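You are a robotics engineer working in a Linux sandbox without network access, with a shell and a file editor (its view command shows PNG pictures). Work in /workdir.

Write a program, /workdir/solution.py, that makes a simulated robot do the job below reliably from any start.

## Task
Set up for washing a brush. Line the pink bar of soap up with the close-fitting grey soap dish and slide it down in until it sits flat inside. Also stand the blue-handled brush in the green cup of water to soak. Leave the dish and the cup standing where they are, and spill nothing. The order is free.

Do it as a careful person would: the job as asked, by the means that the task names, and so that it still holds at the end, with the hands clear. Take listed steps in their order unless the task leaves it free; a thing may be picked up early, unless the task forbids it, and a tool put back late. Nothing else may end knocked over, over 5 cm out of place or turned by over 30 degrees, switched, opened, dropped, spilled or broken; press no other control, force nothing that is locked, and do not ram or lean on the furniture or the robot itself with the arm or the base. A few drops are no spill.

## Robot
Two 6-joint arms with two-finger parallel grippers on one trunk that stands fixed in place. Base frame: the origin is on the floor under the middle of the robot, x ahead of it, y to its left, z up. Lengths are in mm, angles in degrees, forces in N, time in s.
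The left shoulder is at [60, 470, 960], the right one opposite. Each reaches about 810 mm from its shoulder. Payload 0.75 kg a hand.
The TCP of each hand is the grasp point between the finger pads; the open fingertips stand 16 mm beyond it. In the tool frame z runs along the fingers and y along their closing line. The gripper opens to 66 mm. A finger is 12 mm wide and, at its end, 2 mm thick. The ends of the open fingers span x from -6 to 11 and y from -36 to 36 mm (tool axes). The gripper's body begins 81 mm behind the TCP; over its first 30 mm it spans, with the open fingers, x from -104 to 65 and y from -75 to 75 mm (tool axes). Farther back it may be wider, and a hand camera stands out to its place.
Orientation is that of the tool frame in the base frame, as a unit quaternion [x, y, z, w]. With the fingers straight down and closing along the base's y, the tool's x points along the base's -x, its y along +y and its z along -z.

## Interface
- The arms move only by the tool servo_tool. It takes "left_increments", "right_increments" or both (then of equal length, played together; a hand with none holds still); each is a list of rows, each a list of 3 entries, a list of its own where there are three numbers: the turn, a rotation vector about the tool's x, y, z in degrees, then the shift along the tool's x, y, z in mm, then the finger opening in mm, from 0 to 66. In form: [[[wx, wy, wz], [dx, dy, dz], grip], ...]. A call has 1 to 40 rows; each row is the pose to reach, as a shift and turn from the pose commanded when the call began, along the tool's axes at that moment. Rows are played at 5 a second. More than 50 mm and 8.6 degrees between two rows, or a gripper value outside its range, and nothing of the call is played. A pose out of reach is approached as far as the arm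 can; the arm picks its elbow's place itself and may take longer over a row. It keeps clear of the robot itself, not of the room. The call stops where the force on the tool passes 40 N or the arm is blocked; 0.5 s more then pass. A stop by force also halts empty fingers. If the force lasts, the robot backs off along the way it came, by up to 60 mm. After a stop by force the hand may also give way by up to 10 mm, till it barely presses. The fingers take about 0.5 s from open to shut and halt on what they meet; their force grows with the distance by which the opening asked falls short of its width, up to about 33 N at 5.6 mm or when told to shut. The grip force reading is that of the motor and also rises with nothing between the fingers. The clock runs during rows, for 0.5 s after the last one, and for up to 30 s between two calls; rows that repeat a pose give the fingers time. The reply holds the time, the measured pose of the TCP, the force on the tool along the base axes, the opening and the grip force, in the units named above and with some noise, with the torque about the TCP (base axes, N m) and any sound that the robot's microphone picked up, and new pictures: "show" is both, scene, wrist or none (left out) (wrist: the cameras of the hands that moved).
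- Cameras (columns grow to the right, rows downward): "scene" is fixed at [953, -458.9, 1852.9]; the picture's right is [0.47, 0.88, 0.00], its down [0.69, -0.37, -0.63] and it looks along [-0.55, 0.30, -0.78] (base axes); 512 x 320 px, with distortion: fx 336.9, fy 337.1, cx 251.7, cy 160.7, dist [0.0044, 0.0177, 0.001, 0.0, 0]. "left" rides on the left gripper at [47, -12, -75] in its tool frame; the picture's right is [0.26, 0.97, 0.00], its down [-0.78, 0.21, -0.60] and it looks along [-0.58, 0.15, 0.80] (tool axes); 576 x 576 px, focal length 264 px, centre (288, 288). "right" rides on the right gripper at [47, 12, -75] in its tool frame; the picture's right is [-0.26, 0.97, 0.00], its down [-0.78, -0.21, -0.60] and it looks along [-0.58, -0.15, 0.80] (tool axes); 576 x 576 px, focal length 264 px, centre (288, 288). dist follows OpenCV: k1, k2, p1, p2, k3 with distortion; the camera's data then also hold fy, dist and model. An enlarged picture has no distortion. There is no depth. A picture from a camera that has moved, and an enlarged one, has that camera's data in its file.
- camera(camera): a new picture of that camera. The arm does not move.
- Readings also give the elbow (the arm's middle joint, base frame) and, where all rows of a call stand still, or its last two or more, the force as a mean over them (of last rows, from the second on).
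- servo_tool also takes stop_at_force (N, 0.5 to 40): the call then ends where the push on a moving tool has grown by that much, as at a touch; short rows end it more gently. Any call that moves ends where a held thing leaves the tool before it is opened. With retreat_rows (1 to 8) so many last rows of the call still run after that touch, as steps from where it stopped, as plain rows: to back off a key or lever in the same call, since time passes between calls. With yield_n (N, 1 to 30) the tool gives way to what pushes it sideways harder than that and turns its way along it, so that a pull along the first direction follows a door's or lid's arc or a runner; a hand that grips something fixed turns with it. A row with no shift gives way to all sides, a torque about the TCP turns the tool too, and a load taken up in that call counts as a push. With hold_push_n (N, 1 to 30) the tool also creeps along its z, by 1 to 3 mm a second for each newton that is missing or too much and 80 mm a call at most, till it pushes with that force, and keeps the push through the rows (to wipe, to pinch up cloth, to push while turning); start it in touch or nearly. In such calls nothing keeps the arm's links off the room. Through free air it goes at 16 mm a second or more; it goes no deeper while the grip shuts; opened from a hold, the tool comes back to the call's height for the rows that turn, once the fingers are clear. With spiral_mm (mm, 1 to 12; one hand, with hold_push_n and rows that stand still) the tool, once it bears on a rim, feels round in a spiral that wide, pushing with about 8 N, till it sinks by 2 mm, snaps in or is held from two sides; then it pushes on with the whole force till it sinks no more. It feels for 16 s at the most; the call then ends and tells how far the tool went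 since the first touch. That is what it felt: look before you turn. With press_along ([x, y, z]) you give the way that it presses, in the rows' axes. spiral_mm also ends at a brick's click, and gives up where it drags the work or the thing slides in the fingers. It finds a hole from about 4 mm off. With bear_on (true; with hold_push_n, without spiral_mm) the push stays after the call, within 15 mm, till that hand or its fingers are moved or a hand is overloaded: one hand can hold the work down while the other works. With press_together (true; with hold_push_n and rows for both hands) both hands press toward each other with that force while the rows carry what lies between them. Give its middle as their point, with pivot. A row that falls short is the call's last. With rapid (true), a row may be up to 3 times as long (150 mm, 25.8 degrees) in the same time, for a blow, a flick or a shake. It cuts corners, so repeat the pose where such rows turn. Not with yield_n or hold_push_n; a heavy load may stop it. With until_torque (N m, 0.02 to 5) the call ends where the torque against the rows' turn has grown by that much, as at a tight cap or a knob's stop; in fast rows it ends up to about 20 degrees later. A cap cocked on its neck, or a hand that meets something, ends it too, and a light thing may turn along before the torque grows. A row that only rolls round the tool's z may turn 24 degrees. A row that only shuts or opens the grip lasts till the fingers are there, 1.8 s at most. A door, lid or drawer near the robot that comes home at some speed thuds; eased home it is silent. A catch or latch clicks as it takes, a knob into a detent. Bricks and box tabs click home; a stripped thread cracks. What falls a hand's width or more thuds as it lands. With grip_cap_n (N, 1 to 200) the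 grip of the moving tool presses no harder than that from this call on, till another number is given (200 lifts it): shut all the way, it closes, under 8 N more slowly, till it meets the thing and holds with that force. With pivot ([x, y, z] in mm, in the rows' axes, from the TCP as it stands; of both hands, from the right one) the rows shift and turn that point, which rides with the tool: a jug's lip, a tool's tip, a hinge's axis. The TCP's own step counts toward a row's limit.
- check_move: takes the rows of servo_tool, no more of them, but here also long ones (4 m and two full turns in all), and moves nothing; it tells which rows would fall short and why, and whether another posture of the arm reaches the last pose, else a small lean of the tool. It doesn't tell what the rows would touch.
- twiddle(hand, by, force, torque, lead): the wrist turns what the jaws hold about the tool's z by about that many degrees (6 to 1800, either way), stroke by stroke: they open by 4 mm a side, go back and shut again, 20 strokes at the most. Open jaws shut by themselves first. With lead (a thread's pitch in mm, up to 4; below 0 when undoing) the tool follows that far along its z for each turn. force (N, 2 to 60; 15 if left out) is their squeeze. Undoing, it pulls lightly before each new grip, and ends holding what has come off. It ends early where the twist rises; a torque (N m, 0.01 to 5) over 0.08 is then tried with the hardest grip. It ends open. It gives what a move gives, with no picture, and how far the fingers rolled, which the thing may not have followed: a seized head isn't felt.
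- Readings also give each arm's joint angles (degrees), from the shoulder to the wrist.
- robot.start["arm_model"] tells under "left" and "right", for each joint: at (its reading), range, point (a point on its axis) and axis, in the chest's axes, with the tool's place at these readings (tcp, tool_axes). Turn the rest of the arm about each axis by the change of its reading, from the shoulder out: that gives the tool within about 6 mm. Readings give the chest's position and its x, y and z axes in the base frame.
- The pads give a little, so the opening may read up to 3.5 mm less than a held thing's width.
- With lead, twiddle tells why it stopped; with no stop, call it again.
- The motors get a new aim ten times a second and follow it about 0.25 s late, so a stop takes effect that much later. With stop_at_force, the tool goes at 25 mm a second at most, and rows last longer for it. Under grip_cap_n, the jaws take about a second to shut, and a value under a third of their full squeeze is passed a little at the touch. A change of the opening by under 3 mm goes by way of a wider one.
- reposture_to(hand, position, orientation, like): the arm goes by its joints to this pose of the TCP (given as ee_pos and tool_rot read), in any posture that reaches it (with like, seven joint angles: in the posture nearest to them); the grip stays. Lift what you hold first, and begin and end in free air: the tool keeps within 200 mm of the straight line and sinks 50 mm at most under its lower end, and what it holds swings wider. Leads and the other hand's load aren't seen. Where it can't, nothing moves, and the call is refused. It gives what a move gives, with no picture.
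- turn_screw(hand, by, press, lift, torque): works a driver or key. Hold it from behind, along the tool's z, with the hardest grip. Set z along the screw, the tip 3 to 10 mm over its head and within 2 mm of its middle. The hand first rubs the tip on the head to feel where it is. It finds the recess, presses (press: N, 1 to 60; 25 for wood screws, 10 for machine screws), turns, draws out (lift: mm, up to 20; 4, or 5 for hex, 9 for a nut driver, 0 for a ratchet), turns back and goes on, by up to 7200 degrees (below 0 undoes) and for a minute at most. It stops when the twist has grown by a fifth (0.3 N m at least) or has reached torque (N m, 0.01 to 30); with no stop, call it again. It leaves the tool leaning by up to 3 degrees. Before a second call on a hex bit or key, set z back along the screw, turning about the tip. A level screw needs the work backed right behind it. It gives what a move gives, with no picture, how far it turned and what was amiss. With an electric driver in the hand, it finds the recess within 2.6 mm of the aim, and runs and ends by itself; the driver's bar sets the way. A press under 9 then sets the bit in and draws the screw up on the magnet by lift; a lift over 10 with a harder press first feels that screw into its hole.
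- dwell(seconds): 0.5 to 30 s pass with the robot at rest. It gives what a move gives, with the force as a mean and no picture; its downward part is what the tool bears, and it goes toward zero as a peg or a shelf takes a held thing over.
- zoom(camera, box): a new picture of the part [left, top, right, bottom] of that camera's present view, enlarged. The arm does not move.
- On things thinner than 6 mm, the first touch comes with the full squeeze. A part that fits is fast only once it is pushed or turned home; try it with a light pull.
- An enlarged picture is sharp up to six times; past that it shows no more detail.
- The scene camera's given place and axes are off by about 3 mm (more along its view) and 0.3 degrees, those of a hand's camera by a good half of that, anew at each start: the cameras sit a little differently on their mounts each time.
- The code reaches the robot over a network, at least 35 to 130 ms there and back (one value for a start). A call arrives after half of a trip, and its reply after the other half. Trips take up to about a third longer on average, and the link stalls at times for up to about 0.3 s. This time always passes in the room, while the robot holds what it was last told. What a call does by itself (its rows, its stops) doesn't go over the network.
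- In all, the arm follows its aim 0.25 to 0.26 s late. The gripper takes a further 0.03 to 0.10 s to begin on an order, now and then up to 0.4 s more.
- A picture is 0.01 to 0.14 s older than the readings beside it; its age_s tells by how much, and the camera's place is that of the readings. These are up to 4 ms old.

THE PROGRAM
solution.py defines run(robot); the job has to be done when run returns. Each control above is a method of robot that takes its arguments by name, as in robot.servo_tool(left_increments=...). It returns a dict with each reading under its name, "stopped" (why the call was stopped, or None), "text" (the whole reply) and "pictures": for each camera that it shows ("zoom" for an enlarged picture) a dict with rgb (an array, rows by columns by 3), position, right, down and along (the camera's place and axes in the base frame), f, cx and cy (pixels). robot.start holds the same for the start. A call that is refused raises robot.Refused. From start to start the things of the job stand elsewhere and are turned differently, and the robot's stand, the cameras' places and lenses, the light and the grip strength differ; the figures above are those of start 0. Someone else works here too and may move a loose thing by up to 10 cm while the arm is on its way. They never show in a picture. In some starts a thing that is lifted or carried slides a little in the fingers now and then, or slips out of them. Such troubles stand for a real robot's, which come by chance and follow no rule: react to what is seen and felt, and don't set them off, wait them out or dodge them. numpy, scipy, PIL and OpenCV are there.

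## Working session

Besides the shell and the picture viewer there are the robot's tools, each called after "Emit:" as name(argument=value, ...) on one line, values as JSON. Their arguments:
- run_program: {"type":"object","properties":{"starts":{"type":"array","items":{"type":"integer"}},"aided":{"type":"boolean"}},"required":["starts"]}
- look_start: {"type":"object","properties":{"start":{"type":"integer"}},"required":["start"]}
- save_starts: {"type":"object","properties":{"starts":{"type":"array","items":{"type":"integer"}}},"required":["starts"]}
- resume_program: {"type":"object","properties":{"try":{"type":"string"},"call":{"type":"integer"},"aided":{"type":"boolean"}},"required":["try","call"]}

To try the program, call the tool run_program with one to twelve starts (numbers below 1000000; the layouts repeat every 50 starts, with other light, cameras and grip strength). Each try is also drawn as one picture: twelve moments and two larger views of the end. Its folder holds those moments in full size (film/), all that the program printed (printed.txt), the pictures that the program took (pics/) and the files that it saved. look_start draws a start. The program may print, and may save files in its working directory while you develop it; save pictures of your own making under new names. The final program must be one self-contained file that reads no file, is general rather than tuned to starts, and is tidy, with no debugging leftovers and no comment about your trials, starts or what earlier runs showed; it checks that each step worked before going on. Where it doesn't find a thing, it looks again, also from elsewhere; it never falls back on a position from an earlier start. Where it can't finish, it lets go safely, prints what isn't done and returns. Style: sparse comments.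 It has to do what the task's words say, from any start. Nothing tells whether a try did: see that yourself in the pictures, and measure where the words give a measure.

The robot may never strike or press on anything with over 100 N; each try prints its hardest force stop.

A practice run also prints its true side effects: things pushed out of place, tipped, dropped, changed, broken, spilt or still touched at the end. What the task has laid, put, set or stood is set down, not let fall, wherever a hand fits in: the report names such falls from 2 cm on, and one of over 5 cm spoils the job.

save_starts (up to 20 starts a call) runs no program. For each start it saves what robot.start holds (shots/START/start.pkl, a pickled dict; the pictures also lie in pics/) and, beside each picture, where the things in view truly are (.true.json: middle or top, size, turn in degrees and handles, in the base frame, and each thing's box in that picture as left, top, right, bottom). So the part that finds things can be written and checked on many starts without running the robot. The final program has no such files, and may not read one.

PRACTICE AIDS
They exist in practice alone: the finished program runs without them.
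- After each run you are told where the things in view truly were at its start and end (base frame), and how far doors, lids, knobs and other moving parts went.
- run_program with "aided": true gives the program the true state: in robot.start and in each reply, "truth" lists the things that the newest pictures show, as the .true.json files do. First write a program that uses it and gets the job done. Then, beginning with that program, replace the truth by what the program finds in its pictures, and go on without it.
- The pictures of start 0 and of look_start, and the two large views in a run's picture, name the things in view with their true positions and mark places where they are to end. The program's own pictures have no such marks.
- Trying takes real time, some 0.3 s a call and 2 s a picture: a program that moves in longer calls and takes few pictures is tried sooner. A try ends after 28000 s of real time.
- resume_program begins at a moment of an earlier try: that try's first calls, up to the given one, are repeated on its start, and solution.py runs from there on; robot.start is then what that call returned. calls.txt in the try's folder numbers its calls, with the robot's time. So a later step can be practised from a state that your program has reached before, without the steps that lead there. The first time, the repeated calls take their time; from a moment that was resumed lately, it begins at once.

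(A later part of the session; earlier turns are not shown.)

Emit:
run_program(starts=[4,8,11,13,14,15,16,17,18,19,20,21], aided=true)

```text
start 4: the program ran to its end; ended at 2 s after 11 calls; force stops 0; side effects: none; picture: runs/012_start4/film.png
truly, at the start (base frame, mm): brush soap middle [510.0, -252.0, 875.0], turned 71.0 degrees; soap dish top [553.0, -12.0, 870.0], turned 179.0 degrees; blue flat brush middle [554.0, 194.0, 866.0], turned 179.0 degrees; mixing cup middle [575.0, 309.0, 910.0], turned -141.0 degrees; blue flat brush bristles middle [449.0, 195.0, 864.0], turned to 0.4 degrees (shut 0.0, open 55.0); soap dish middle [553.0, -12.0, 872.0], turned 179.0 degrees
truly, at the end (base frame, mm): brush soap middle [510.0, -252.0, 875.0], turned 71.0 degrees; soap dish top [553.0, -12.0, 870.0], turned 179.0 degrees; blue flat brush middle [554.0, 194.0, 866.0], turned 179.0 degrees; mixing cup middle [575.0, 309.0, 910.0], turned -141.0 degrees; blue flat brush bristles middle [449.0, 195.0, 864.0], turned to 0.4 degrees (shut 0.0, open 55.0); soap dish middle [553.0, -12.0, 872.0], turned 179.0 degrees
truly, parts that move: blue flat brush bristles turns from 0 (shut) to 55 (open) degrees: 0.4 at the start, 0.4 to 0.4 on the way, 0.4 at the end

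start 8: the program ran to its end; ended at 1 s after 10 calls; force stops 0; side effects: none; picture: runs/012_start8/film.png
truly, at the start (base frame, mm): brush soap middle [424.0, -196.0, 875.0], turned -45.0 degrees; soap dish top [544.0, 27.0, 870.0], turned -107.0 degrees; blue flat brush middle [443.0, 162.0, 866.0], turned 161.0 degrees; mixing cup middle [488.0, 265.0, 910.0], turned -96.0 degrees; blue flat brush bristles middle [343.0, 195.0, 864.0], turned to 0.4 degrees (shut 0.0, open 55.0); soap dish middle [544.0, 27.0, 872.0], turned -107.0 degrees
truly, at the end (base frame, mm): brush soap middle [424.0, -196.0, 875.0], turned -45.0 degrees; soap dish top [544.0, 27.0, 870.0], turned -107.0 degrees; blue flat brush middle [443.0, 162.0, 866.0], turned 161.0 degrees; mixing cup middle [488.0, 265.0, 910.0], turned -96.0 degrees; blue flat brush bristles middle [343.0, 195.0, 864.0], turned to 0.4 degrees (shut 0.0, open 55.0); soap dish middle [544.0, 27.0, 872.0], turned -107.0 degrees
truly, parts that move: blue flat brush bristles turns from 0 (shut) to 55 (open) degrees: 0.4 at the start, 0.4 to 0.4 on the way, 0.4 at the end

start 11: the program ran to its end; ended at 1 s after 10 calls; force stops 0; side effects: none; picture: runs/012_start11/film.png
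truly, at the start (base frame, mm): brush soap middle [590.0, -365.0, 875.0], turned -58.0 degrees; soap dish top [612.0, 2.0, 870.0], turned -53.0 degrees; blue flat brush middle [473.0, 17.0, 866.0], turned 78.0 degrees; mixing cup middle [605.0, 164.0, 910.0], turned -74.0 degrees; blue flat brush bristles middle [495.0, 120.0, 864.0], turned to 0.4 degrees (shut 0.0, open 55.0); soap dish middle [612.0, 2.0, 872.0], turned -53.0 degrees
truly, at the end (base frame, mm): brush soap middle [590.0, -365.0, 875.0], turned -58.0 degrees; soap dish top [612.0, 2.0, 870.0], turned -53.0 degrees; blue flat brush middle [473.0, 17.0, 866.0], turned 78.0 degrees; mixing cup middle [605.0, 164.0, 910.0], turned -74.0 degrees; blue flat brush bristles middle [495.0, 120.0, 864.0], turned to 0.4 degrees (shut 0.0, open 55.0); soap dish middle [612.0, 2.0, 872.0], turned -53.0 degrees
truly, parts that move: blue flat brush bristles turns from 0 (shut) to 55 (open) degrees: 0.4 at the start, 0.4 to 0.4 on the way, 0.4 at the end

start 13: the program ran to its end; ended at 1 s after 12 calls; force stops 0; side effects: none; picture: runs/012_start13/film.png
truly, at the start (base frame, mm): brush soap middle [502.0, -192.0, 875.0], turned -74.0 degrees; soap dish top [538.0, -3.0, 870.0], turned 81.0 degrees; blue flat brush middle [343.0, 200.0, 866.0], turned -101.0 degrees; mixing cup middle [439.0, 368.0, 910.0], turned -159.0 degrees; blue flat brush bristles middle [323.0, 97.0, 864.0], turned to 0.4 degrees (shut 0.0, open 55.0); soap dish middle [538.0, -3.0, 872.0], turned 81.0 degrees; wide flat brush middle [620.0, -498.0, 866.0], turned 83.0 degrees
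truly, at the end (base frame, mm): brush soap middle [502.0, -192.0, 875.0], turned -74.0 degrees; soap dish top [538.0, -3.0, 870.0], turned 81.0 degrees; blue flat brush middle [343.0, 200.0, 866.0], turned -101.0 degrees; mixing cup middle [439.0, 368.0, 910.0], turned -159.0 degrees; blue flat brush bristles middle [323.0, 97.0, 864.0], turned to 0.4 degrees (shut 0.0, open 55.0); soap dish middle [538.0, -3.0, 872.0], turned 81.0 degrees; wide flat brush middle [620.0, -498.0, 866.0], turned 83.0 degrees
truly, parts that move: blue flat brush bristles turns from 0 (shut) to 55 (open) degrees: 0.4 at the start, 0.4 to 0.4 on the way, 0.4 at the end

start 14: the program ran to its end; ended at 1 s after 10 calls; force stops 0; side effects: none; picture: runs/012_start14/film.png
truly, at the start (base frame, mm): brush soap middle [427.0, -245.0, 875.0], turned -170.0 degrees; soap dish top [414.0, -33.0, 870.0], turned 61.0 degrees; blue flat brush middle [232.0, -13.0, 866.0], turned 92.0 degrees; mixing cup middle [389.0, 153.0, 910.0], turned -3.0 degrees; blue flat brush bristles middle [227.0, 92.0, 864.0], turned to 0.4 degrees (shut 0.0, open 55.0); soap dish middle [414.0, -33.0, 872.0], turned 61.0 degrees
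truly, at the end (base frame, mm): brush soap middle [427.0, -245.0, 875.0], turned -170.0 degrees; soap dish top [414.0, -33.0, 870.0], turned 61.0 degrees; blue flat brush middle [232.0, -13.0, 866.0], turned 92.0 degrees; mixing cup middle [389.0, 153.0, 910.0], turned -3.0 degrees; blue flat brush bristles middle [227.0, 92.0, 864.0], turned to 0.4 degrees (shut 0.0, open 55.0); soap dish middle [414.0, -33.0, 872.0], turned 61.0 degrees
truly, parts that move: blue flat brush bristles turns from 0 (shut) to 55 (open) degrees: 0.4 at the start, 0.4 to 0.4 on the way, 0.4 at the end

start 15: the program ran to its end; ended at 2 s after 11 calls; force stops 0; side effects: none; picture: runs/012_start15/film.png
truly, at the start (base frame, mm): brush soap middle [522.0, -328.0, 875.0], turned -91.0 degrees; soap dish top [472.0, -32.0, 870.0], turned -68.0 degrees; blue flat brush middle [490.0, 126.0, 866.0], turned -144.0 degrees; mixing cup middle [478.0, 394.0, 910.0], turned 148.0 degrees; blue flat brush bristles middle [405.0, 64.0, 864.0], turned to 0.4 degrees (shut 0.0, open 55.0); soap dish middle [472.0, -32.0, 872.0], turned -68.0 degrees
truly, at the end (base frame, mm): brush soap middle [522.0, -328.0, 875.0], turned -91.0 degrees; soap dish top [472.0, -32.0, 870.0], turned -68.0 degrees; blue flat brush middle [490.0, 126.0, 866.0], turned -144.0 degrees; mixing cup middle [478.0, 394.0, 910.0], turned 148.0 degrees; blue flat brush bristles middle [405.0, 64.0, 864.0], turned to 0.4 degrees (shut 0.0, open 55.0); soap dish middle [472.0, -32.0, 872.0], turned -68.0 degrees
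truly, parts that move: blue flat brush bristles turns from 0 (shut) to 55 (open) degrees: 0.4 at the start, 0.4 to 0.4 on the way, 0.4 at the end

start 16: the program ran to its end; ended at 1 s after 13 calls; force stops 0; side effects: none; picture: runs/012_start16/film.png
truly, at the start (base frame, mm): brush soap middle [524.0, -331.0, 875.0], turned 87.0 degrees; soap dish top [478.0, -85.0, 870.0], turned -103.0 degrees; blue flat brush middle [386.0, 197.0, 866.0], turned -95.0 degrees; mixing cup middle [585.0, 309.0, 910.0], turned 28.0 degrees; blue flat brush bristles middle [377.0, 93.0, 864.0], turned to 0.4 degrees (shut 0.0, open 55.0); soap dish middle [478.0, -85.0, 872.0], turned -103.0 degrees
truly, at the end (base frame, mm): brush soap middle [524.0, -331.0, 875.0], turned 87.0 degrees; soap dish top [478.0, -85.0, 870.0], turned -103.0 degrees; blue flat brush middle [386.0, 197.0, 866.0], turned -95.0 degrees; mixing cup middle [585.0, 309.0, 910.0], turned 28.0 degrees; blue flat brush bristles middle [377.0, 93.0, 864.0], turned to 0.4 degrees (shut 0.0, open 55.0); soap dish middle [478.0, -85.0, 872.0], turned -103.0 degrees
truly, parts that move: blue flat brush bristles turns from 0 (shut) to 55 (open) degrees: 0.4 at the start, 0.4 to 0.4 on the way, 0.4 at the end

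start 17: the program ran to its end; ended at 1 s after 12 calls; force stops 0; side effects: none; picture: runs/012_start17/film.png
truly, at the start (base frame, mm): brush soap middle [462.0, -353.0, 875.0], turned 111.0 degrees; soap dish top [518.0, -175.0, 870.0], turned -160.0 degrees; blue flat brush middle [375.0, 85.0, 866.0], turned 124.0 degrees; mixing cup middle [544.0, 318.0, 910.0], turned 16.0 degrees; blue flat brush bristles middle [315.0, 171.0, 864.0], turned to 0.4 degrees (shut 0.0, open 55.0); soap dish middle [518.0, -175.0, 872.0], turned -160.0 degrees
truly, at the end (base frame, mm): brush soap middle [462.0, -353.0, 875.0], turned 111.0 degrees; soap dish top [518.0, -175.0, 870.0], turned -160.0 degrees; blue flat brush middle [375.0, 85.0, 866.0], turned 124.0 degrees; mixing cup middle [544.0, 318.0, 910.0], turned 16.0 degrees; blue flat brush bristles middle [315.0, 171.0, 864.0], turned to 0.4 degrees (shut 0.0, open 55.0); soap dish middle [518.0, -175.0, 872.0], turned -160.0 degrees
truly, parts that move: blue flat brush bristles turns from 0 (shut) to 55 (open) degrees: 0.4 at the start, 0.4 to 0.4 on the way, 0.4 at the end

start 18: the program ran to its end; ended at 1 s after 9 calls; force stops 0; side effects: none; picture: runs/012_start18/film.png
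truly, at the start (base frame, mm): brush soap middle [426.0, -217.0, 875.0], turned -122.0 degrees; soap dish top [568.0, -50.0, 870.0], turned 86.0 degrees; blue flat brush middle [470.0, 115.0, 866.0], turned 137.0 degrees; mixing cup middle [506.0, 309.0, 910.0], turned 12.0 degrees; blue flat brush bristles middle [392.0, 186.0, 864.0], turned to 0.4 degrees (shut 0.0, open 55.0); soap dish middle [568.0, -50.0, 872.0], turned 86.0 degrees
truly, at the end (base frame, mm): brush soap middle [426.0, -217.0, 875.0], turned -122.0 degrees; soap dish top [568.0, -50.0, 870.0], turned 86.0 degrees; blue flat brush middle [470.0, 115.0, 866.0], turned 137.0 degrees; mixing cup middle [506.0, 309.0, 910.0], turned 12.0 degrees; blue flat brush bristles middle [392.0, 186.0, 864.0], turned to 0.4 degrees (shut 0.0, open 55.0); soap dish middle [568.0, -50.0, 872.0], turned 86.0 degrees
truly, parts that move: blue flat brush bristles turns from 0 (shut) to 55 (open) degrees: 0.4 at the start, 0.4 to 0.4 on the way, 0.4 at the end

start 19: the program ran to its end; ended at 1 s after 9 calls; force stops 0; side effects: none; picture: runs/012_start19/film.png
truly, at the start (base frame, mm): brush soap middle [472.0, -228.0, 875.0], turned -104.0 degrees; soap dish top [484.0, -30.0, 870.0], turned -148.0 degrees; blue flat brush middle [336.0, 231.0, 866.0], turned -86.0 degrees; mixing cup middle [483.0, 249.0, 910.0], turned -90.0 degrees; blue flat brush bristles middle [343.0, 127.0, 864.0], turned to 0.4 degrees (shut 0.0, open 55.0); soap dish middle [484.0, -30.0, 872.0], turned -148.0 degrees
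truly, at the end (base frame, mm): brush soap middle [472.0, -228.0, 875.0], turned -104.0 degrees; soap dish top [484.0, -30.0, 870.0], turned -148.0 degrees; blue flat brush middle [336.0, 231.0, 866.0], turned -86.0 degrees; mixing cup middle [483.0, 249.0, 910.0], turned -90.0 degrees; blue flat brush bristles middle [343.0, 127.0, 864.0], turned to 0.4 degrees (shut 0.0, open 55.0); soap dish middle [484.0, -30.0, 872.0], turned -148.0 degrees
truly, parts that move: blue flat brush bristles turns from 0 (shut) to 55 (open) degrees: 0.4 at the start, 0.4 to 0.4 on the way, 0.4 at the end

start 20: the program ran to its end; ended at 2 s after 15 calls; force stops 0; side effects: none; picture: runs/012_start20/film.png
truly, at the start (base frame, mm): brush soap middle [552.0, -392.0, 875.0], turned -19.0 degrees; soap dish top [533.0, -176.0, 870.0], turned -64.0 degrees; blue flat brush middle [456.0, 120.0, 866.0], turned -118.0 degrees; mixing cup middle [589.0, 363.0, 910.0], turned 60.0 degrees; blue flat brush bristles middle [407.0, 27.0, 864.0], turned to 0.4 degrees (shut 0.0, open 55.0); soap dish middle [533.0, -176.0, 872.0], turned -64.0 degrees
truly, at the end (base frame, mm): brush soap middle [552.0, -392.0, 875.0], turned -19.0 degrees; soap dish top [533.0, -176.0, 870.0], turned -64.0 degrees; blue flat brush middle [456.0, 120.0, 866.0], turned -118.0 degrees; mixing cup middle [589.0, 363.0, 910.0], turned 60.0 degrees; blue flat brush bristles middle [407.0, 27.0, 864.0], turned to 0.4 degrees (shut 0.0, open 55.0); soap dish middle [533.0, -176.0, 872.0], turned -64.0 degrees
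truly, parts that move: blue flat brush bristles turns from 0 (shut) to 55 (open) degrees: 0.4 at the start, 0.4 to 0.4 on the way, 0.4 at the end

start 21: the program ran to its end; ended at 2 s after 12 calls; force stops 0; side effects: none; picture: runs/012_start21/film.png
truly, at the start (base frame, mm): brush soap middle [517.0, -227.0, 875.0], turned 74.0 degrees; soap dish top [537.0, -46.0, 870.0], turned 150.0 degrees; blue flat brush middle [471.0, 178.0, 866.0], turned -93.0 degrees; mixing cup middle [576.0, 109.0, 910.0], turned 43.0 degrees; blue flat brush bristles middle [465.0, 74.0, 864.0], turned to 0.4 degrees (shut 0.0, open 55.0); soap dish middle [537.0, -46.0, 872.0], turned 150.0 degrees
truly, at the end (base frame, mm): brush soap middle [517.0, -227.0, 875.0], turned 74.0 degrees; soap dish top [537.0, -46.0, 870.0], turned 150.0 degrees; blue flat brush middle [471.0, 178.0, 866.0], turned -93.0 degrees; mixing cup middle [576.0, 109.0, 910.0], turned 43.0 degrees; blue flat brush bristles middle [465.0, 74.0, 864.0], turned to 0.4 degrees (shut 0.0, open 55.0); soap dish middle [537.0, -46.0, 872.0], turned 150.0 degrees
truly, parts that move: blue flat brush bristles turns from 0 (shut) to 55 (open) degrees: 0.4 at the start, 0.4 to 0.4 on the way, 0.4 at the end
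```

Emit:
run_program(starts=[22,23,24,25,26,27,28,29,30,31,32,33], aided=true)

```text
start 22: the program ran to its end; ended at 1 s after 14 calls; force stops 0; side effects: none; picture: runs/013_start22/film.png
truly, at the start (base frame, mm): brush soap middle [544.0, -193.0, 875.0], turned -88.0 degrees; soap dish top [513.0, -77.0, 870.0], turned -14.0 degrees; blue flat brush middle [389.0, -59.0, 866.0], turned 85.0 degrees; mixing cup middle [403.0, 189.0, 910.0], turned -118.0 degrees; blue flat brush bristles middle [398.0, 45.0, 864.0], turned to 0.4 degrees (shut 0.0, open 55.0); soap dish middle [513.0, -77.0, 872.0], turned -14.0 degrees
truly, at the end (base frame, mm): brush soap middle [544.0, -193.0, 875.0], turned -88.0 degrees; soap dish top [513.0, -77.0, 870.0], turned -14.0 degrees; blue flat brush middle [389.0, -59.0, 866.0], turned 85.0 degrees; mixing cup middle [403.0, 189.0, 910.0], turned -118.0 degrees; blue flat brush bristles middle [398.0, 45.0, 864.0], turned to 0.4 degrees (shut 0.0, open 55.0); soap dish middle [513.0, -77.0, 872.0], turned -14.0 degrees
truly, parts that move: blue flat brush bristles turns from 0 (shut) to 55 (open) degrees: 0.4 at the start, 0.4 to 0.4 on the way, 0.4 at the end

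start 23: the program ran to its end; ended at 2 s after 14 calls; force stops 0; side effects: none; picture: runs/013_start23/film.png
truly, at the start (base frame, mm): brush soap middle [615.0, -394.0, 875.0], turned -46.0 degrees; soap dish top [504.0, 21.0, 870.0], turned -25.0 degrees; blue flat brush middle [484.0, 148.0, 866.0], turned 170.0 degrees; mixing cup middle [613.0, 383.0, 910.0], turned 146.0 degrees; blue flat brush bristles middle [381.0, 167.0, 864.0], turned to 0.4 degrees (shut 0.0, open 55.0); soap dish middle [504.0, 21.0, 872.0], turned -25.0 degrees
truly, at the end (base frame, mm): brush soap middle [615.0, -394.0, 875.0], turned -46.0 degrees; soap dish top [504.0, 21.0, 870.0], turned -25.0 degrees; blue flat brush middle [484.0, 148.0, 866.0], turned 170.0 degrees; mixing cup middle [613.0, 383.0, 910.0], turned 146.0 degrees; blue flat brush bristles middle [381.0, 167.0, 864.0], turned to 0.4 degrees (shut 0.0, open 55.0); soap dish middle [504.0, 21.0, 872.0], turned -25.0 degrees
truly, parts that move: blue flat brush bristles turns from 0 (shut) to 55 (open) degrees: 0.4 at the start, 0.4 to 0.4 on the way, 0.4 at the end

start 24: the program ran to its end; ended at 1 s after 9 calls; force stops 0; side effects: none; picture: runs/013_start24/film.png
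truly, at the start (base frame, mm): brush soap middle [451.0, -408.0, 875.0], turned 172.0 degrees; soap dish top [526.0, -49.0, 870.0], turned 52.0 degrees; blue flat brush middle [402.0, 159.0, 866.0], turned -84.0 degrees; mixing cup middle [559.0, 288.0, 910.0], turned -124.0 degrees; blue flat brush bristles middle [412.0, 55.0, 864.0], turned to 0.4 degrees (shut 0.0, open 55.0); soap dish middle [526.0, -49.0, 872.0], turned 52.0 degrees
truly, at the end (base frame, mm): brush soap middle [451.0, -408.0, 875.0], turned 172.0 degrees; soap dish top [526.0, -49.0, 870.0], turned 52.0 degrees; blue flat brush middle [402.0, 159.0, 866.0], turned -84.0 degrees; mixing cup middle [559.0, 288.0, 910.0], turned -124.0 degrees; blue flat brush bristles middle [412.0, 55.0, 864.0], turned to 0.4 degrees (shut 0.0, open 55.0); soap dish middle [526.0, -49.0, 872.0], turned 52.0 degrees
truly, parts that move: blue flat brush bristles turns from 0 (shut) to 55 (open) degrees: 0.4 at the start, 0.4 to 0.4 on the way, 0.4 at the end

start 25: the program ran to its end; ended at 1 s after 9 calls; force stops 0; side effects: none; picture: runs/013_start25/film.png
truly, at the start (base frame, mm): brush soap middle [304.0, -307.0, 875.0], turned -143.0 degrees; soap dish top [355.0, -84.0, 870.0], turned 145.0 degrees; blue flat brush middle [265.0, 227.0, 866.0], turned -128.0 degrees; mixing cup middle [398.0, 169.0, 910.0], turned 160.0 degrees; blue flat brush bristles middle [200.0, 144.0, 864.0], turned to 0.4 degrees (shut 0.0, open 55.0); soap dish middle [355.0, -84.0, 872.0], turned 145.0 degrees
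truly, at the end (base frame, mm): brush soap middle [304.0, -307.0, 875.0], turned -143.0 degrees; soap dish top [355.0, -84.0, 870.0], turned 145.0 degrees; blue flat brush middle [265.0, 227.0, 866.0], turned -128.0 degrees; mixing cup middle [398.0, 169.0, 910.0], turned 160.0 degrees; blue flat brush bristles middle [200.0, 144.0, 864.0], turned to 0.4 degrees (shut 0.0, open 55.0); soap dish middle [355.0, -84.0, 872.0], turned 145.0 degrees
truly, parts that move: blue flat brush bristles turns from 0 (shut) to 55 (open) degrees: 0.4 at the start, 0.4 to 0.4 on the way, 0.4 at the end

start 26: the program ran to its end; ended at 2 s after 12 calls; force stops 0; side effects: none; picture: runs/013_start26/film.png
truly, at the start (base frame, mm): brush soap middle [519.0, -287.0, 875.0], turned -142.0 degrees; soap dish top [445.0, -74.0, 870.0], turned -157.0 degrees; blue flat brush middle [428.0, 204.0, 866.0], turned -77.0 degrees; mixing cup middle [596.0, 307.0, 910.0], turned -176.0 degrees; soap dish middle [445.0, -74.0, 872.0], turned -157.0 degrees; blue flat brush bristles middle [451.0, 102.0, 864.0], turned to 0.4 degrees (shut 0.0, open 55.0)
truly, at the end (base frame, mm): brush soap middle [519.0, -287.0, 875.0], turned -142.0 degrees; soap dish top [445.0, -74.0, 870.0], turned -157.0 degrees; blue flat brush middle [428.0, 204.0, 866.0], turned -77.0 degrees; mixing cup middle [596.0, 307.0, 910.0], turned -176.0 degrees; soap dish middle [445.0, -74.0, 872.0], turned -157.0 degrees; blue flat brush bristles middle [451.0, 102.0, 864.0], turned to 0.4 degrees (shut 0.0, open 55.0)
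truly, parts that move: blue flat brush bristles turns from 0 (shut) to 55 (open) degrees: 0.4 at the start, 0.4 to 0.4 on the way, 0.4 at the end

start 27: the program ran to its end; ended at 1 s after 14 calls; force stops 0; side effects: none; picture: runs/013_start27/film.png
truly, at the start (base frame, mm): brush soap middle [564.0, -316.0, 875.0], turned -112.0 degrees; soap dish top [514.0, 34.0, 870.0], turned -102.0 degrees; blue flat brush middle [397.0, -41.0, 866.0], turned 73.0 degrees; mixing cup middle [512.0, 319.0, 910.0], turned 81.0 degrees; blue flat brush bristles middle [428.0, 60.0, 864.0], turned to 0.4 degrees (shut 0.0, open 55.0); soap dish middle [514.0, 34.0, 872.0], turned -102.0 degrees
truly, at the end (base frame, mm): brush soap middle [564.0, -316.0, 875.0], turned -112.0 degrees; soap dish top [514.0, 34.0, 870.0], turned -102.0 degrees; blue flat brush middle [397.0, -41.0, 866.0], turned 73.0 degrees; mixing cup middle [512.0, 319.0, 910.0], turned 81.0 degrees; blue flat brush bristles middle [428.0, 60.0, 864.0], turned to 0.4 degrees (shut 0.0, open 55.0); soap dish middle [514.0, 34.0, 872.0], turned -102.0 degrees
truly, parts that move: blue flat brush bristles turns from 0 (shut) to 55 (open) degrees: 0.4 at the start, 0.4 to 0.4 on the way, 0.4 at the end

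start 28: the program ran to its end; ended at 1 s after 11 calls; force stops 0; side effects: none; picture: runs/013_start28/film.png
truly, at the start (base frame, mm): brush soap middle [416.0, -265.0, 875.0], turned 120.0 degrees; soap dish top [529.0, -205.0, 870.0], turned -93.0 degrees; blue flat brush middle [436.0, -6.0, 866.0], turned 85.0 degrees; mixing cup middle [508.0, 190.0, 910.0], turned 65.0 degrees; soap dish middle [529.0, -205.0, 872.0], turned -93.0 degrees; blue flat brush bristles middle [445.0, 99.0, 864.0], turned to 0.4 degrees (shut 0.0, open 55.0)
truly, at the end (base frame, mm): brush soap middle [416.0, -265.0, 875.0], turned 120.0 degrees; soap dish top [529.0, -205.0, 870.0], turned -93.0 degrees; blue flat brush middle [436.0, -6.0, 866.0], turned 85.0 degrees; mixing cup middle [508.0, 190.0, 910.0], turned 65.0 degrees; soap dish middle [529.0, -205.0, 872.0], turned -93.0 degrees; blue flat brush bristles middle [445.0, 99.0, 864.0], turned to 0.4 degrees (shut 0.0, open 55.0)
truly, parts that move: blue flat brush bristles turns from 0 (shut) to 55 (open) degrees: 0.4 at the start, 0.4 to 0.4 on the way, 0.4 at the end

start 29: the program ran to its end; ended at 1 s after 11 calls; force stops 0; side effects: none; picture: runs/013_start29/film.png
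truly, at the start (base frame, mm): brush soap middle [416.0, -266.0, 875.0], turned 72.0 degrees; soap dish top [543.0, 95.0, 870.0], turned -50.0 degrees; blue flat brush middle [413.0, 4.0, 866.0], turned 70.0 degrees; mixing cup middle [501.0, 389.0, 910.0], turned -4.0 degrees; blue flat brush bristles middle [447.0, 103.0, 864.0], turned to 0.4 degrees (shut 0.0, open 55.0); soap dish middle [543.0, 95.0, 872.0], turned -50.0 degrees
truly, at the end (base frame, mm): brush soap middle [416.0, -266.0, 875.0], turned 72.0 degrees; soap dish top [543.0, 95.0, 870.0], turned -50.0 degrees; blue flat brush middle [413.0, 4.0, 866.0], turned 70.0 degrees; mixing cup middle [501.0, 389.0, 910.0], turned -4.0 degrees; blue flat brush bristles middle [447.0, 103.0, 864.0], turned to 0.4 degrees (shut 0.0, open 55.0); soap dish middle [543.0, 95.0, 872.0], turned -50.0 degrees
truly, parts that move: blue flat brush bristles turns from 0 (shut) to 55 (open) degrees: 0.4 at the start, 0.4 to 0.4 on the way, 0.4 at the end

start 30: the program ran to its end; ended at 1 s after 11 calls; force stops 0; side effects: none; picture: runs/013_start30/film.png
truly, at the start (base frame, mm): brush soap middle [534.0, -445.0, 875.0], turned -164.0 degrees; soap dish top [496.0, -157.0, 870.0], turned -146.0 degrees; blue flat brush middle [504.0, 37.0, 866.0], turned -106.0 degrees; mixing cup middle [552.0, 312.0, 910.0], turned 108.0 degrees; soap dish middle [496.0, -157.0, 872.0], turned -146.0 degrees; blue flat brush bristles middle [475.0, -64.0, 864.0], turned to 0.4 degrees (shut 0.0, open 55.0)
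truly, at the end (base frame, mm): brush soap middle [534.0, -445.0, 875.0], turned -164.0 degrees; soap dish top [496.0, -157.0, 870.0], turned -146.0 degrees; blue flat brush middle [504.0, 37.0, 866.0], turned -106.0 degrees; mixing cup middle [552.0, 312.0, 910.0], turned 108.0 degrees; soap dish middle [496.0, -157.0, 872.0], turned -146.0 degrees; blue flat brush bristles middle [475.0, -64.0, 864.0], turned to 0.4 degrees (shut 0.0, open 55.0)
truly, parts that move: blue flat brush bristles turns from 0 (shut) to 55 (open) degrees: 0.4 at the start, 0.4 to 0.4 on the way, 0.4 at the end

start 31: the program ran to its end; ended at 1 s after 10 calls; force stops 0; side effects: none; picture: runs/013_start31/film.png
truly, at the start (base frame, mm): brush soap middle [525.0, -219.0, 875.0], turned -69.0 degrees; soap dish top [400.0, -69.0, 870.0], turned -44.0 degrees; blue flat brush middle [439.0, 68.0, 866.0], turned 158.0 degrees; mixing cup middle [489.0, 201.0, 910.0], turned 69.0 degrees; blue flat brush bristles middle [341.0, 107.0, 864.0], turned to 0.4 degrees (shut 0.0, open 55.0); soap dish middle [400.0, -69.0, 872.0], turned -44.0 degrees
truly, at the end (base frame, mm): brush soap middle [525.0, -219.0, 875.0], turned -69.0 degrees; soap dish top [400.0, -69.0, 870.0], turned -44.0 degrees; blue flat brush middle [439.0, 68.0, 866.0], turned 158.0 degrees; mixing cup middle [489.0, 201.0, 910.0], turned 69.0 degrees; blue flat brush bristles middle [341.0, 107.0, 864.0], turned to 0.4 degrees (shut 0.0, open 55.0); soap dish middle [400.0, -69.0, 872.0], turned -44.0 degrees
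truly, parts that move: blue flat brush bristles turns from 0 (shut) to 55 (open) degrees: 0.4 at the start, 0.4 to 0.4 on the way, 0.4 at the end

start 32: the program ran to its end; ended at 2 s after 14 calls; force stops 0; side effects: none; picture: runs/013_start32/film.png
truly, at the start (base frame, mm): brush soap middle [558.0, -432.0, 875.0], turned 105.0 degrees; soap dish top [445.0, -37.0, 870.0], turned -12.0 degrees; blue flat brush middle [408.0, 285.0, 866.0], turned -87.0 degrees; mixing cup middle [565.0, 310.0, 910.0], turned -11.0 degrees; blue flat brush bristles middle [415.0, 181.0, 864.0], turned to 0.4 degrees (shut 0.0, open 55.0); soap dish middle [445.0, -37.0, 872.0], turned -12.0 degrees
truly, at the end (base frame, mm): brush soap middle [558.0, -432.0, 875.0], turned 105.0 degrees; soap dish top [445.0, -37.0, 870.0], turned -12.0 degrees; blue flat brush middle [408.0, 285.0, 866.0], turned -87.0 degrees; mixing cup middle [565.0, 310.0, 910.0], turned -11.0 degrees; blue flat brush bristles middle [415.0, 181.0, 864.0], turned to 0.4 degrees (shut 0.0, open 55.0); soap dish middle [445.0, -37.0, 872.0], turned -12.0 degrees
truly, parts that move: blue flat brush bristles turns from 0 (shut) to 55 (open) degrees: 0.4 at the start, 0.4 to 0.4 on the way, 0.4 at the end

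start 33: the program ran to its end; ended at 1 s after 10 calls; force stops 0; side effects: none; picture: runs/013_start33/film.png
truly, at the start (base frame, mm): brush soap middle [586.0, -222.0, 875.0], turned 72.0 degrees; soap dish top [556.0, -34.0, 870.0], turned 97.0 degrees; blue flat brush middle [438.0, 176.0, 866.0], turned -90.0 degrees; mixing cup middle [615.0, 182.0, 910.0], turned -112.0 degrees; blue flat brush bristles middle [438.0, 71.0, 864.0], turned to 0.4 degrees (shut 0.0, open 55.0); soap dish middle [556.0, -34.0, 872.0], turned 97.0 degrees
truly, at the end (base frame, mm): brush soap middle [586.0, -222.0, 875.0], turned 72.0 degrees; soap dish top [556.0, -34.0, 870.0], turned 97.0 degrees; blue flat brush middle [438.0, 176.0, 866.0], turned -90.0 degrees; mixing cup middle [615.0, 182.0, 910.0], turned -112.0 degrees; blue flat brush bristles middle [438.0, 71.0, 864.0], turned to 0.4 degrees (shut 0.0, open 55.0); soap dish middle [556.0, -34.0, 872.0], turned 97.0 degrees
truly, parts that move: blue flat brush bristles turns from 0 (shut) to 55 (open) degrees: 0.4 at the start, 0.4 to 0.4 on the way, 0.4 at the end
```

Emit:
run_program(starts=[34,35,36,37,38,39,40,41,42,43,44,45], aided=true)

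```text
start 34: the program ran to its end; ended at 1 s after 10 calls; force stops 0; side effects: none; picture: runs/014_start34/film.png
truly, at the start (base frame, mm): brush soap middle [417.0, -278.0, 875.0], turned -117.0 degrees; soap dish top [424.0, -102.0, 870.0], turned -128.0 degrees; blue flat brush middle [410.0, 211.0, 866.0], turned -84.0 degrees; mixing cup middle [561.0, 152.0, 910.0], turned -103.0 degrees; blue flat brush bristles middle [422.0, 107.0, 864.0], turned to 0.4 degrees (shut 0.0, open 55.0); soap dish middle [424.0, -102.0, 872.0], turned -128.0 degrees
truly, at the end (base frame, mm): brush soap middle [417.0, -278.0, 875.0], turned -117.0 degrees; soap dish top [424.0, -102.0, 870.0], turned -128.0 degrees; blue flat brush middle [410.0, 211.0, 866.0], turned -84.0 degrees; mixing cup middle [561.0, 152.0, 910.0], turned -103.0 degrees; blue flat brush bristles middle [422.0, 107.0, 864.0], turned to 0.4 degrees (shut 0.0, open 55.0); soap dish middle [424.0, -102.0, 872.0], turned -128.0 degrees
truly, parts that move: blue flat brush bristles turns from 0 (shut) to 55 (open) degrees: 0.4 at the start, 0.4 to 0.4 on the way, 0.4 at the end

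start 35: the program ran to its end; ended at 1 s after 13 calls; force stops 0; side effects: none; picture: runs/014_start35/film.png
truly, at the start (base frame, mm): brush soap middle [579.0, -139.0, 875.0], turned -10.0 degrees; soap dish top [515.0, -14.0, 870.0], turned -33.0 degrees; blue flat brush middle [437.0, 204.0, 866.0], turned 121.0 degrees; mixing cup middle [541.0, 430.0, 910.0], turned 153.0 degrees; blue flat brush bristles middle [382.0, 293.0, 864.0], turned to 0.4 degrees (shut 0.0, open 55.0); soap dish middle [515.0, -14.0, 872.0], turned -33.0 degrees
truly, at the end (base frame, mm): brush soap middle [579.0, -139.0, 875.0], turned -10.0 degrees; soap dish top [515.0, -14.0, 870.0], turned -33.0 degrees; blue flat brush middle [437.0, 204.0, 866.0], turned 121.0 degrees; mixing cup middle [541.0, 430.0, 910.0], turned 153.0 degrees; blue flat brush bristles middle [382.0, 293.0, 864.0], turned to 0.4 degrees (shut 0.0, open 55.0); soap dish middle [515.0, -14.0, 872.0], turned -33.0 degrees
truly, parts that move: blue flat brush bristles turns from 0 (shut) to 55 (open) degrees: 0.4 at the start, 0.4 to 0.4 on the way, 0.4 at the end

start 36: the program ran to its end; ended at 1 s after 13 calls; force stops 0; side effects: none; picture: runs/014_start36/film.png
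truly, at the start (base frame, mm): brush soap middle [523.0, -197.0, 875.0], turned 153.0 degrees; soap dish top [526.0, 9.0, 870.0], turned -79.0 degrees; blue flat brush middle [404.0, 170.0, 866.0], turned -169.0 degrees; mixing cup middle [511.0, 294.0, 910.0], turned 56.0 degrees; blue flat brush bristles middle [301.0, 150.0, 864.0], turned to 0.4 degrees (shut 0.0, open 55.0); soap dish middle [526.0, 9.0, 872.0], turned -79.0 degrees
truly, at the end (base frame, mm): brush soap middle [523.0, -197.0, 875.0], turned 153.0 degrees; soap dish top [526.0, 9.0, 870.0], turned -79.0 degrees; blue flat brush middle [404.0, 170.0, 866.0], turned -169.0 degrees; mixing cup middle [511.0, 294.0, 910.0], turned 56.0 degrees; blue flat brush bristles middle [301.0, 150.0, 864.0], turned to 0.4 degrees (shut 0.0, open 55.0); soap dish middle [526.0, 9.0, 872.0], turned -79.0 degrees
truly, parts that move: blue flat brush bristles turns from 0 (shut) to 55 (open) degrees: 0.4 at the start, 0.4 to 0.4 on the way, 0.4 at the end

start 37: the program ran to its end; ended at 1 s after 11 calls; force stops 0; side effects: none; picture: runs/014_start37/film.png
truly, at the start (base frame, mm): brush soap middle [537.0, -379.0, 875.0], turned 16.0 degrees; soap dish top [525.0, -45.0, 870.0], turned -19.0 degrees; blue flat brush middle [461.0, 113.0, 866.0], turned 44.0 degrees; mixing cup middle [521.0, 362.0, 910.0], turned 57.0 degrees; soap dish middle [525.0, -45.0, 872.0], turned -19.0 degrees; blue flat brush bristles middle [537.0, 186.0, 864.0], turned to 0.4 degrees (shut 0.0, open 55.0)
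truly, at the end (base frame, mm): brush soap middle [537.0, -379.0, 875.0], turned 16.0 degrees; soap dish top [525.0, -45.0, 870.0], turned -19.0 degrees; blue flat brush middle [461.0, 113.0, 866.0], turned 44.0 degrees; mixing cup middle [521.0, 362.0, 910.0], turned 57.0 degrees; soap dish middle [525.0, -45.0, 872.0], turned -19.0 degrees; blue flat brush bristles middle [537.0, 186.0, 864.0], turned to 0.4 degrees (shut 0.0, open 55.0)
truly, parts that move: blue flat brush bristles turns from 0 (shut) to 55 (open) degrees: 0.4 at the start, 0.4 to 0.4 on the way, 0.4 at the end

start 38: the program ran to its end; ended at 1 s after 12 calls; force stops 0; side effects: none; picture: runs/014_start38/film.png
truly, at the start (base frame, mm): brush soap middle [509.0, -386.0, 875.0], turned 5.0 degrees; soap dish top [408.0, -14.0, 870.0], turned -99.0 degrees; blue flat brush middle [380.0, 194.0, 866.0], turned -90.0 degrees; mixing cup middle [499.0, 220.0, 910.0], turned 40.0 degrees; blue flat brush bristles middle [380.0, 89.0, 864.0], turned to 0.4 degrees (shut 0.0, open 55.0); soap dish middle [408.0, -14.0, 872.0], turned -99.0 degrees
truly, at the end (base frame, mm): brush soap middle [509.0, -386.0, 875.0], turned 5.0 degrees; soap dish top [408.0, -14.0, 870.0], turned -99.0 degrees; blue flat brush middle [380.0, 194.0, 866.0], turned -90.0 degrees; mixing cup middle [499.0, 220.0, 910.0], turned 40.0 degrees; blue flat brush bristles middle [380.0, 89.0, 864.0], turned to 0.4 degrees (shut 0.0, open 55.0); soap dish middle [408.0, -14.0, 872.0], turned -99.0 degrees
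truly, parts that move: blue flat brush bristles turns from 0 (shut) to 55 (open) degrees: 0.4 at the start, 0.4 to 0.4 on the way, 0.4 at the end

start 39: the program ran to its end; ended at 1 s after 11 calls; force stops 0; side effects: none; picture: runs/014_start39/film.png
truly, at the start (base frame, mm): brush soap middle [580.0, -384.0, 875.0], turned -76.0 degrees; soap dish top [529.0, -56.0, 870.0], turned 95.0 degrees; blue flat brush middle [474.0, 75.0, 866.0], turned 167.0 degrees; mixing cup middle [549.0, 249.0, 910.0], turned -176.0 degrees; blue flat brush bristles middle [371.0, 97.0, 864.0], turned to 0.4 degrees (shut 0.0, open 55.0); soap dish middle [529.0, -56.0, 872.0], turned 95.0 degrees
truly, at the end (base frame, mm): brush soap middle [580.0, -384.0, 875.0], turned -76.0 degrees; soap dish top [529.0, -56.0, 870.0], turned 95.0 degrees; blue flat brush middle [474.0, 75.0, 866.0], turned 167.0 degrees; mixing cup middle [549.0, 249.0, 910.0], turned -176.0 degrees; blue flat brush bristles middle [371.0, 97.0, 864.0], turned to 0.4 degrees (shut 0.0, open 55.0); soap dish middle [529.0, -56.0, 872.0], turned 95.0 degrees
truly, parts that move: blue flat brush bristles turns from 0 (shut) to 55 (open) degrees: 0.4 at the start, 0.4 to 0.4 on the way, 0.4 at the end

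start 40: the program ran to its end; ended at 1 s after 11 calls; force stops 0; side effects: none; picture: runs/014_start40/film.png
truly, at the start (base frame, mm): brush soap middle [485.0, -215.0, 875.0], turned 157.0 degrees; soap dish top [473.0, -10.0, 870.0], turned 109.0 degrees; blue flat brush middle [536.0, 305.0, 866.0], turned -94.0 degrees; mixing cup middle [618.0, 112.0, 910.0], turned -58.0 degrees; soap dish middle [473.0, -10.0, 872.0], turned 109.0 degrees; blue flat brush bristles middle [530.0, 200.0, 864.0], turned to 0.4 degrees (shut 0.0, open 55.0)
truly, at the end (base frame, mm): brush soap middle [485.0, -215.0, 875.0], turned 157.0 degrees; soap dish top [473.0, -10.0, 870.0], turned 109.0 degrees; blue flat brush middle [536.0, 305.0, 866.0], turned -94.0 degrees; mixing cup middle [618.0, 112.0, 910.0], turned -58.0 degrees; soap dish middle [473.0, -10.0, 872.0], turned 109.0 degrees; blue flat brush bristles middle [530.0, 200.0, 864.0], turned to 0.4 degrees (shut 0.0, open 55.0)
truly, parts that move: blue flat brush bristles turns from 0 (shut) to 55 (open) degrees: 0.4 at the start, 0.4 to 0.4 on the way, 0.4 at the end

start 41: the program ran to its end; ended at 1 s after 10 calls; force stops 0; side effects: none; picture: runs/014_start41/film.png
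truly, at the start (base frame, mm): brush soap middle [550.0, -207.0, 875.0], turned -80.0 degrees; soap dish top [469.0, -46.0, 870.0], turned 108.0 degrees; blue flat brush middle [353.0, 148.0, 866.0], turned -86.0 degrees; mixing cup middle [449.0, 352.0, 910.0], turned -27.0 degrees; blue flat brush bristles middle [361.0, 44.0, 864.0], turned to 0.4 degrees (shut 0.0, open 55.0); soap dish middle [469.0, -46.0, 872.0], turned 108.0 degrees; wide flat brush middle [620.0, -498.0, 866.0], turned 83.0 degrees
truly, at the end (base frame, mm): brush soap middle [550.0, -207.0, 875.0], turned -80.0 degrees; soap dish top [469.0, -46.0, 870.0], turned 108.0 degrees; blue flat brush middle [353.0, 148.0, 866.0], turned -86.0 degrees; mixing cup middle [449.0, 352.0, 910.0], turned -27.0 degrees; blue flat brush bristles middle [361.0, 44.0, 864.0], turned to 0.4 degrees (shut 0.0, open 55.0); soap dish middle [469.0, -46.0, 872.0], turned 108.0 degrees; wide flat brush middle [620.0, -498.0, 866.0], turned 83.0 degrees
truly, parts that move: blue flat brush bristles turns from 0 (shut) to 55 (open) degrees: 0.4 at the start, 0.4 to 0.4 on the way, 0.4 at the end

start 42: the program ran to its end; ended at 1 s after 9 calls; force stops 0; side effects: none; picture: runs/014_start42/film.png
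truly, at the start (base frame, mm): brush soap middle [499.0, -255.0, 875.0], turned 122.0 degrees; soap dish top [568.0, -65.0, 870.0], turned -56.0 degrees; blue flat brush middle [392.0, 109.0, 866.0], turned -100.0 degrees; mixing cup middle [581.0, 229.0, 910.0], turned -153.0 degrees; blue flat brush bristles middle [373.0, 6.0, 864.0], turned to 0.4 degrees (shut 0.0, open 55.0); soap dish middle [568.0, -65.0, 872.0], turned -56.0 degrees
truly, at the end (base frame, mm): brush soap middle [499.0, -255.0, 875.0], turned 122.0 degrees; soap dish top [568.0, -65.0, 870.0], turned -56.0 degrees; blue flat brush middle [392.0, 109.0, 866.0], turned -100.0 degrees; mixing cup middle [581.0, 229.0, 910.0], turned -153.0 degrees; blue flat brush bristles middle [373.0, 6.0, 864.0], turned to 0.4 degrees (shut 0.0, open 55.0); soap dish middle [568.0, -65.0, 872.0], turned -56.0 degrees
truly, parts that move: blue flat brush bristles turns from 0 (shut) to 55 (open) degrees: 0.4 at the start, 0.4 to 0.4 on the way, 0.4 at the end

start 43: the program ran to its end; ended at 1 s after 10 calls; force stops 0; side effects: none; picture: runs/014_start43/film.png
truly, at the start (base frame, mm): brush soap middle [507.0, -79.0, 875.0], turned 173.0 degrees; soap dish top [382.0, -97.0, 870.0], turned -1.0 degrees; blue flat brush middle [447.0, 122.0, 866.0], turned 171.0 degrees; mixing cup middle [446.0, 306.0, 910.0], turned 95.0 degrees; blue flat brush bristles middle [343.0, 138.0, 864.0], turned to 0.4 degrees (shut 0.0, open 55.0); soap dish middle [382.0, -97.0, 872.0], turned -1.0 degrees; wide flat brush middle [620.0, -448.0, 866.0], turned 83.0 degrees
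truly, at the end (base frame, mm): brush soap middle [507.0, -79.0, 875.0], turned 173.0 degrees; soap dish top [382.0, -97.0, 870.0], turned -1.0 degrees; blue flat brush middle [447.0, 122.0, 866.0], turned 171.0 degrees; mixing cup middle [446.0, 306.0, 910.0], turned 95.0 degrees; blue flat brush bristles middle [343.0, 138.0, 864.0], turned to 0.4 degrees (shut 0.0, open 55.0); soap dish middle [382.0, -97.0, 872.0], turned -1.0 degrees; wide flat brush middle [620.0, -448.0, 866.0], turned 83.0 degrees
truly, parts that move: blue flat brush bristles turns from 0 (shut) to 55 (open) degrees: 0.4 at the start, 0.4 to 0.4 on the way, 0.4 at the end

start 44: the program ran to its end; ended at 1 s after 12 calls; force stops 0; side effects: none; picture: runs/014_start44/film.png
truly, at the start (base frame, mm): brush soap middle [326.0, -262.0, 875.0], turned -160.0 degrees; soap dish top [429.0, -71.0, 870.0], turned 94.0 degrees; blue flat brush middle [309.0, 273.0, 866.0], turned -122.0 degrees; mixing cup middle [432.0, 254.0, 910.0], turned 73.0 degrees; blue flat brush bristles middle [253.0, 184.0, 864.0], turned to 0.4 degrees (shut 0.0, open 55.0); soap dish middle [429.0, -71.0, 872.0], turned 94.0 degrees
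truly, at the end (base frame, mm): brush soap middle [326.0, -262.0, 875.0], turned -160.0 degrees; soap dish top [429.0, -71.0, 870.0], turned 94.0 degrees; blue flat brush middle [309.0, 273.0, 866.0], turned -122.0 degrees; mixing cup middle [432.0, 254.0, 910.0], turned 73.0 degrees; blue flat brush bristles middle [253.0, 184.0, 864.0], turned to 0.4 degrees (shut 0.0, open 55.0); soap dish middle [429.0, -71.0, 872.0], turned 94.0 degrees
truly, parts that move: blue flat brush bristles turns from 0 (shut) to 55 (open) degrees: 0.4 at the start, 0.4 to 0.4 on the way, 0.4 at the end

start 45: the program ran to its end; ended at 1 s after 7 calls; force stops 0; side effects: none; picture: runs/014_start45/film.png
truly, at the start (base frame, mm): brush soap middle [491.0, -320.0, 875.0], turned 71.0 degrees; soap dish top [479.0, -181.0, 870.0], turned -43.0 degrees; blue flat brush middle [374.0, 126.0, 866.0], turned -90.0 degrees; mixing cup middle [579.0, 329.0, 910.0], turned -87.0 degrees; blue flat brush bristles middle [374.0, 21.0, 864.0], turned to 0.4 degrees (shut 0.0, open 55.0); soap dish middle [479.0, -181.0, 872.0], turned -43.0 degrees
truly, at the end (base frame, mm): brush soap middle [491.0, -320.0, 875.0], turned 71.0 degrees; soap dish top [479.0, -181.0, 870.0], turned -43.0 degrees; blue flat brush middle [374.0, 126.0, 866.0], turned -90.0 degrees; mixing cup middle [579.0, 329.0, 910.0], turned -87.0 degrees; blue flat brush bristles middle [374.0, 21.0, 864.0], turned to 0.4 degrees (shut 0.0, open 55.0); soap dish middle [479.0, -181.0, 872.0], turned -43.0 degrees
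truly, parts that move: blue flat brush bristles turns from 0 (shut) to 55 (open) degrees: 0.4 at the start, 0.4 to 0.4 on the way, 0.4 at the end
```

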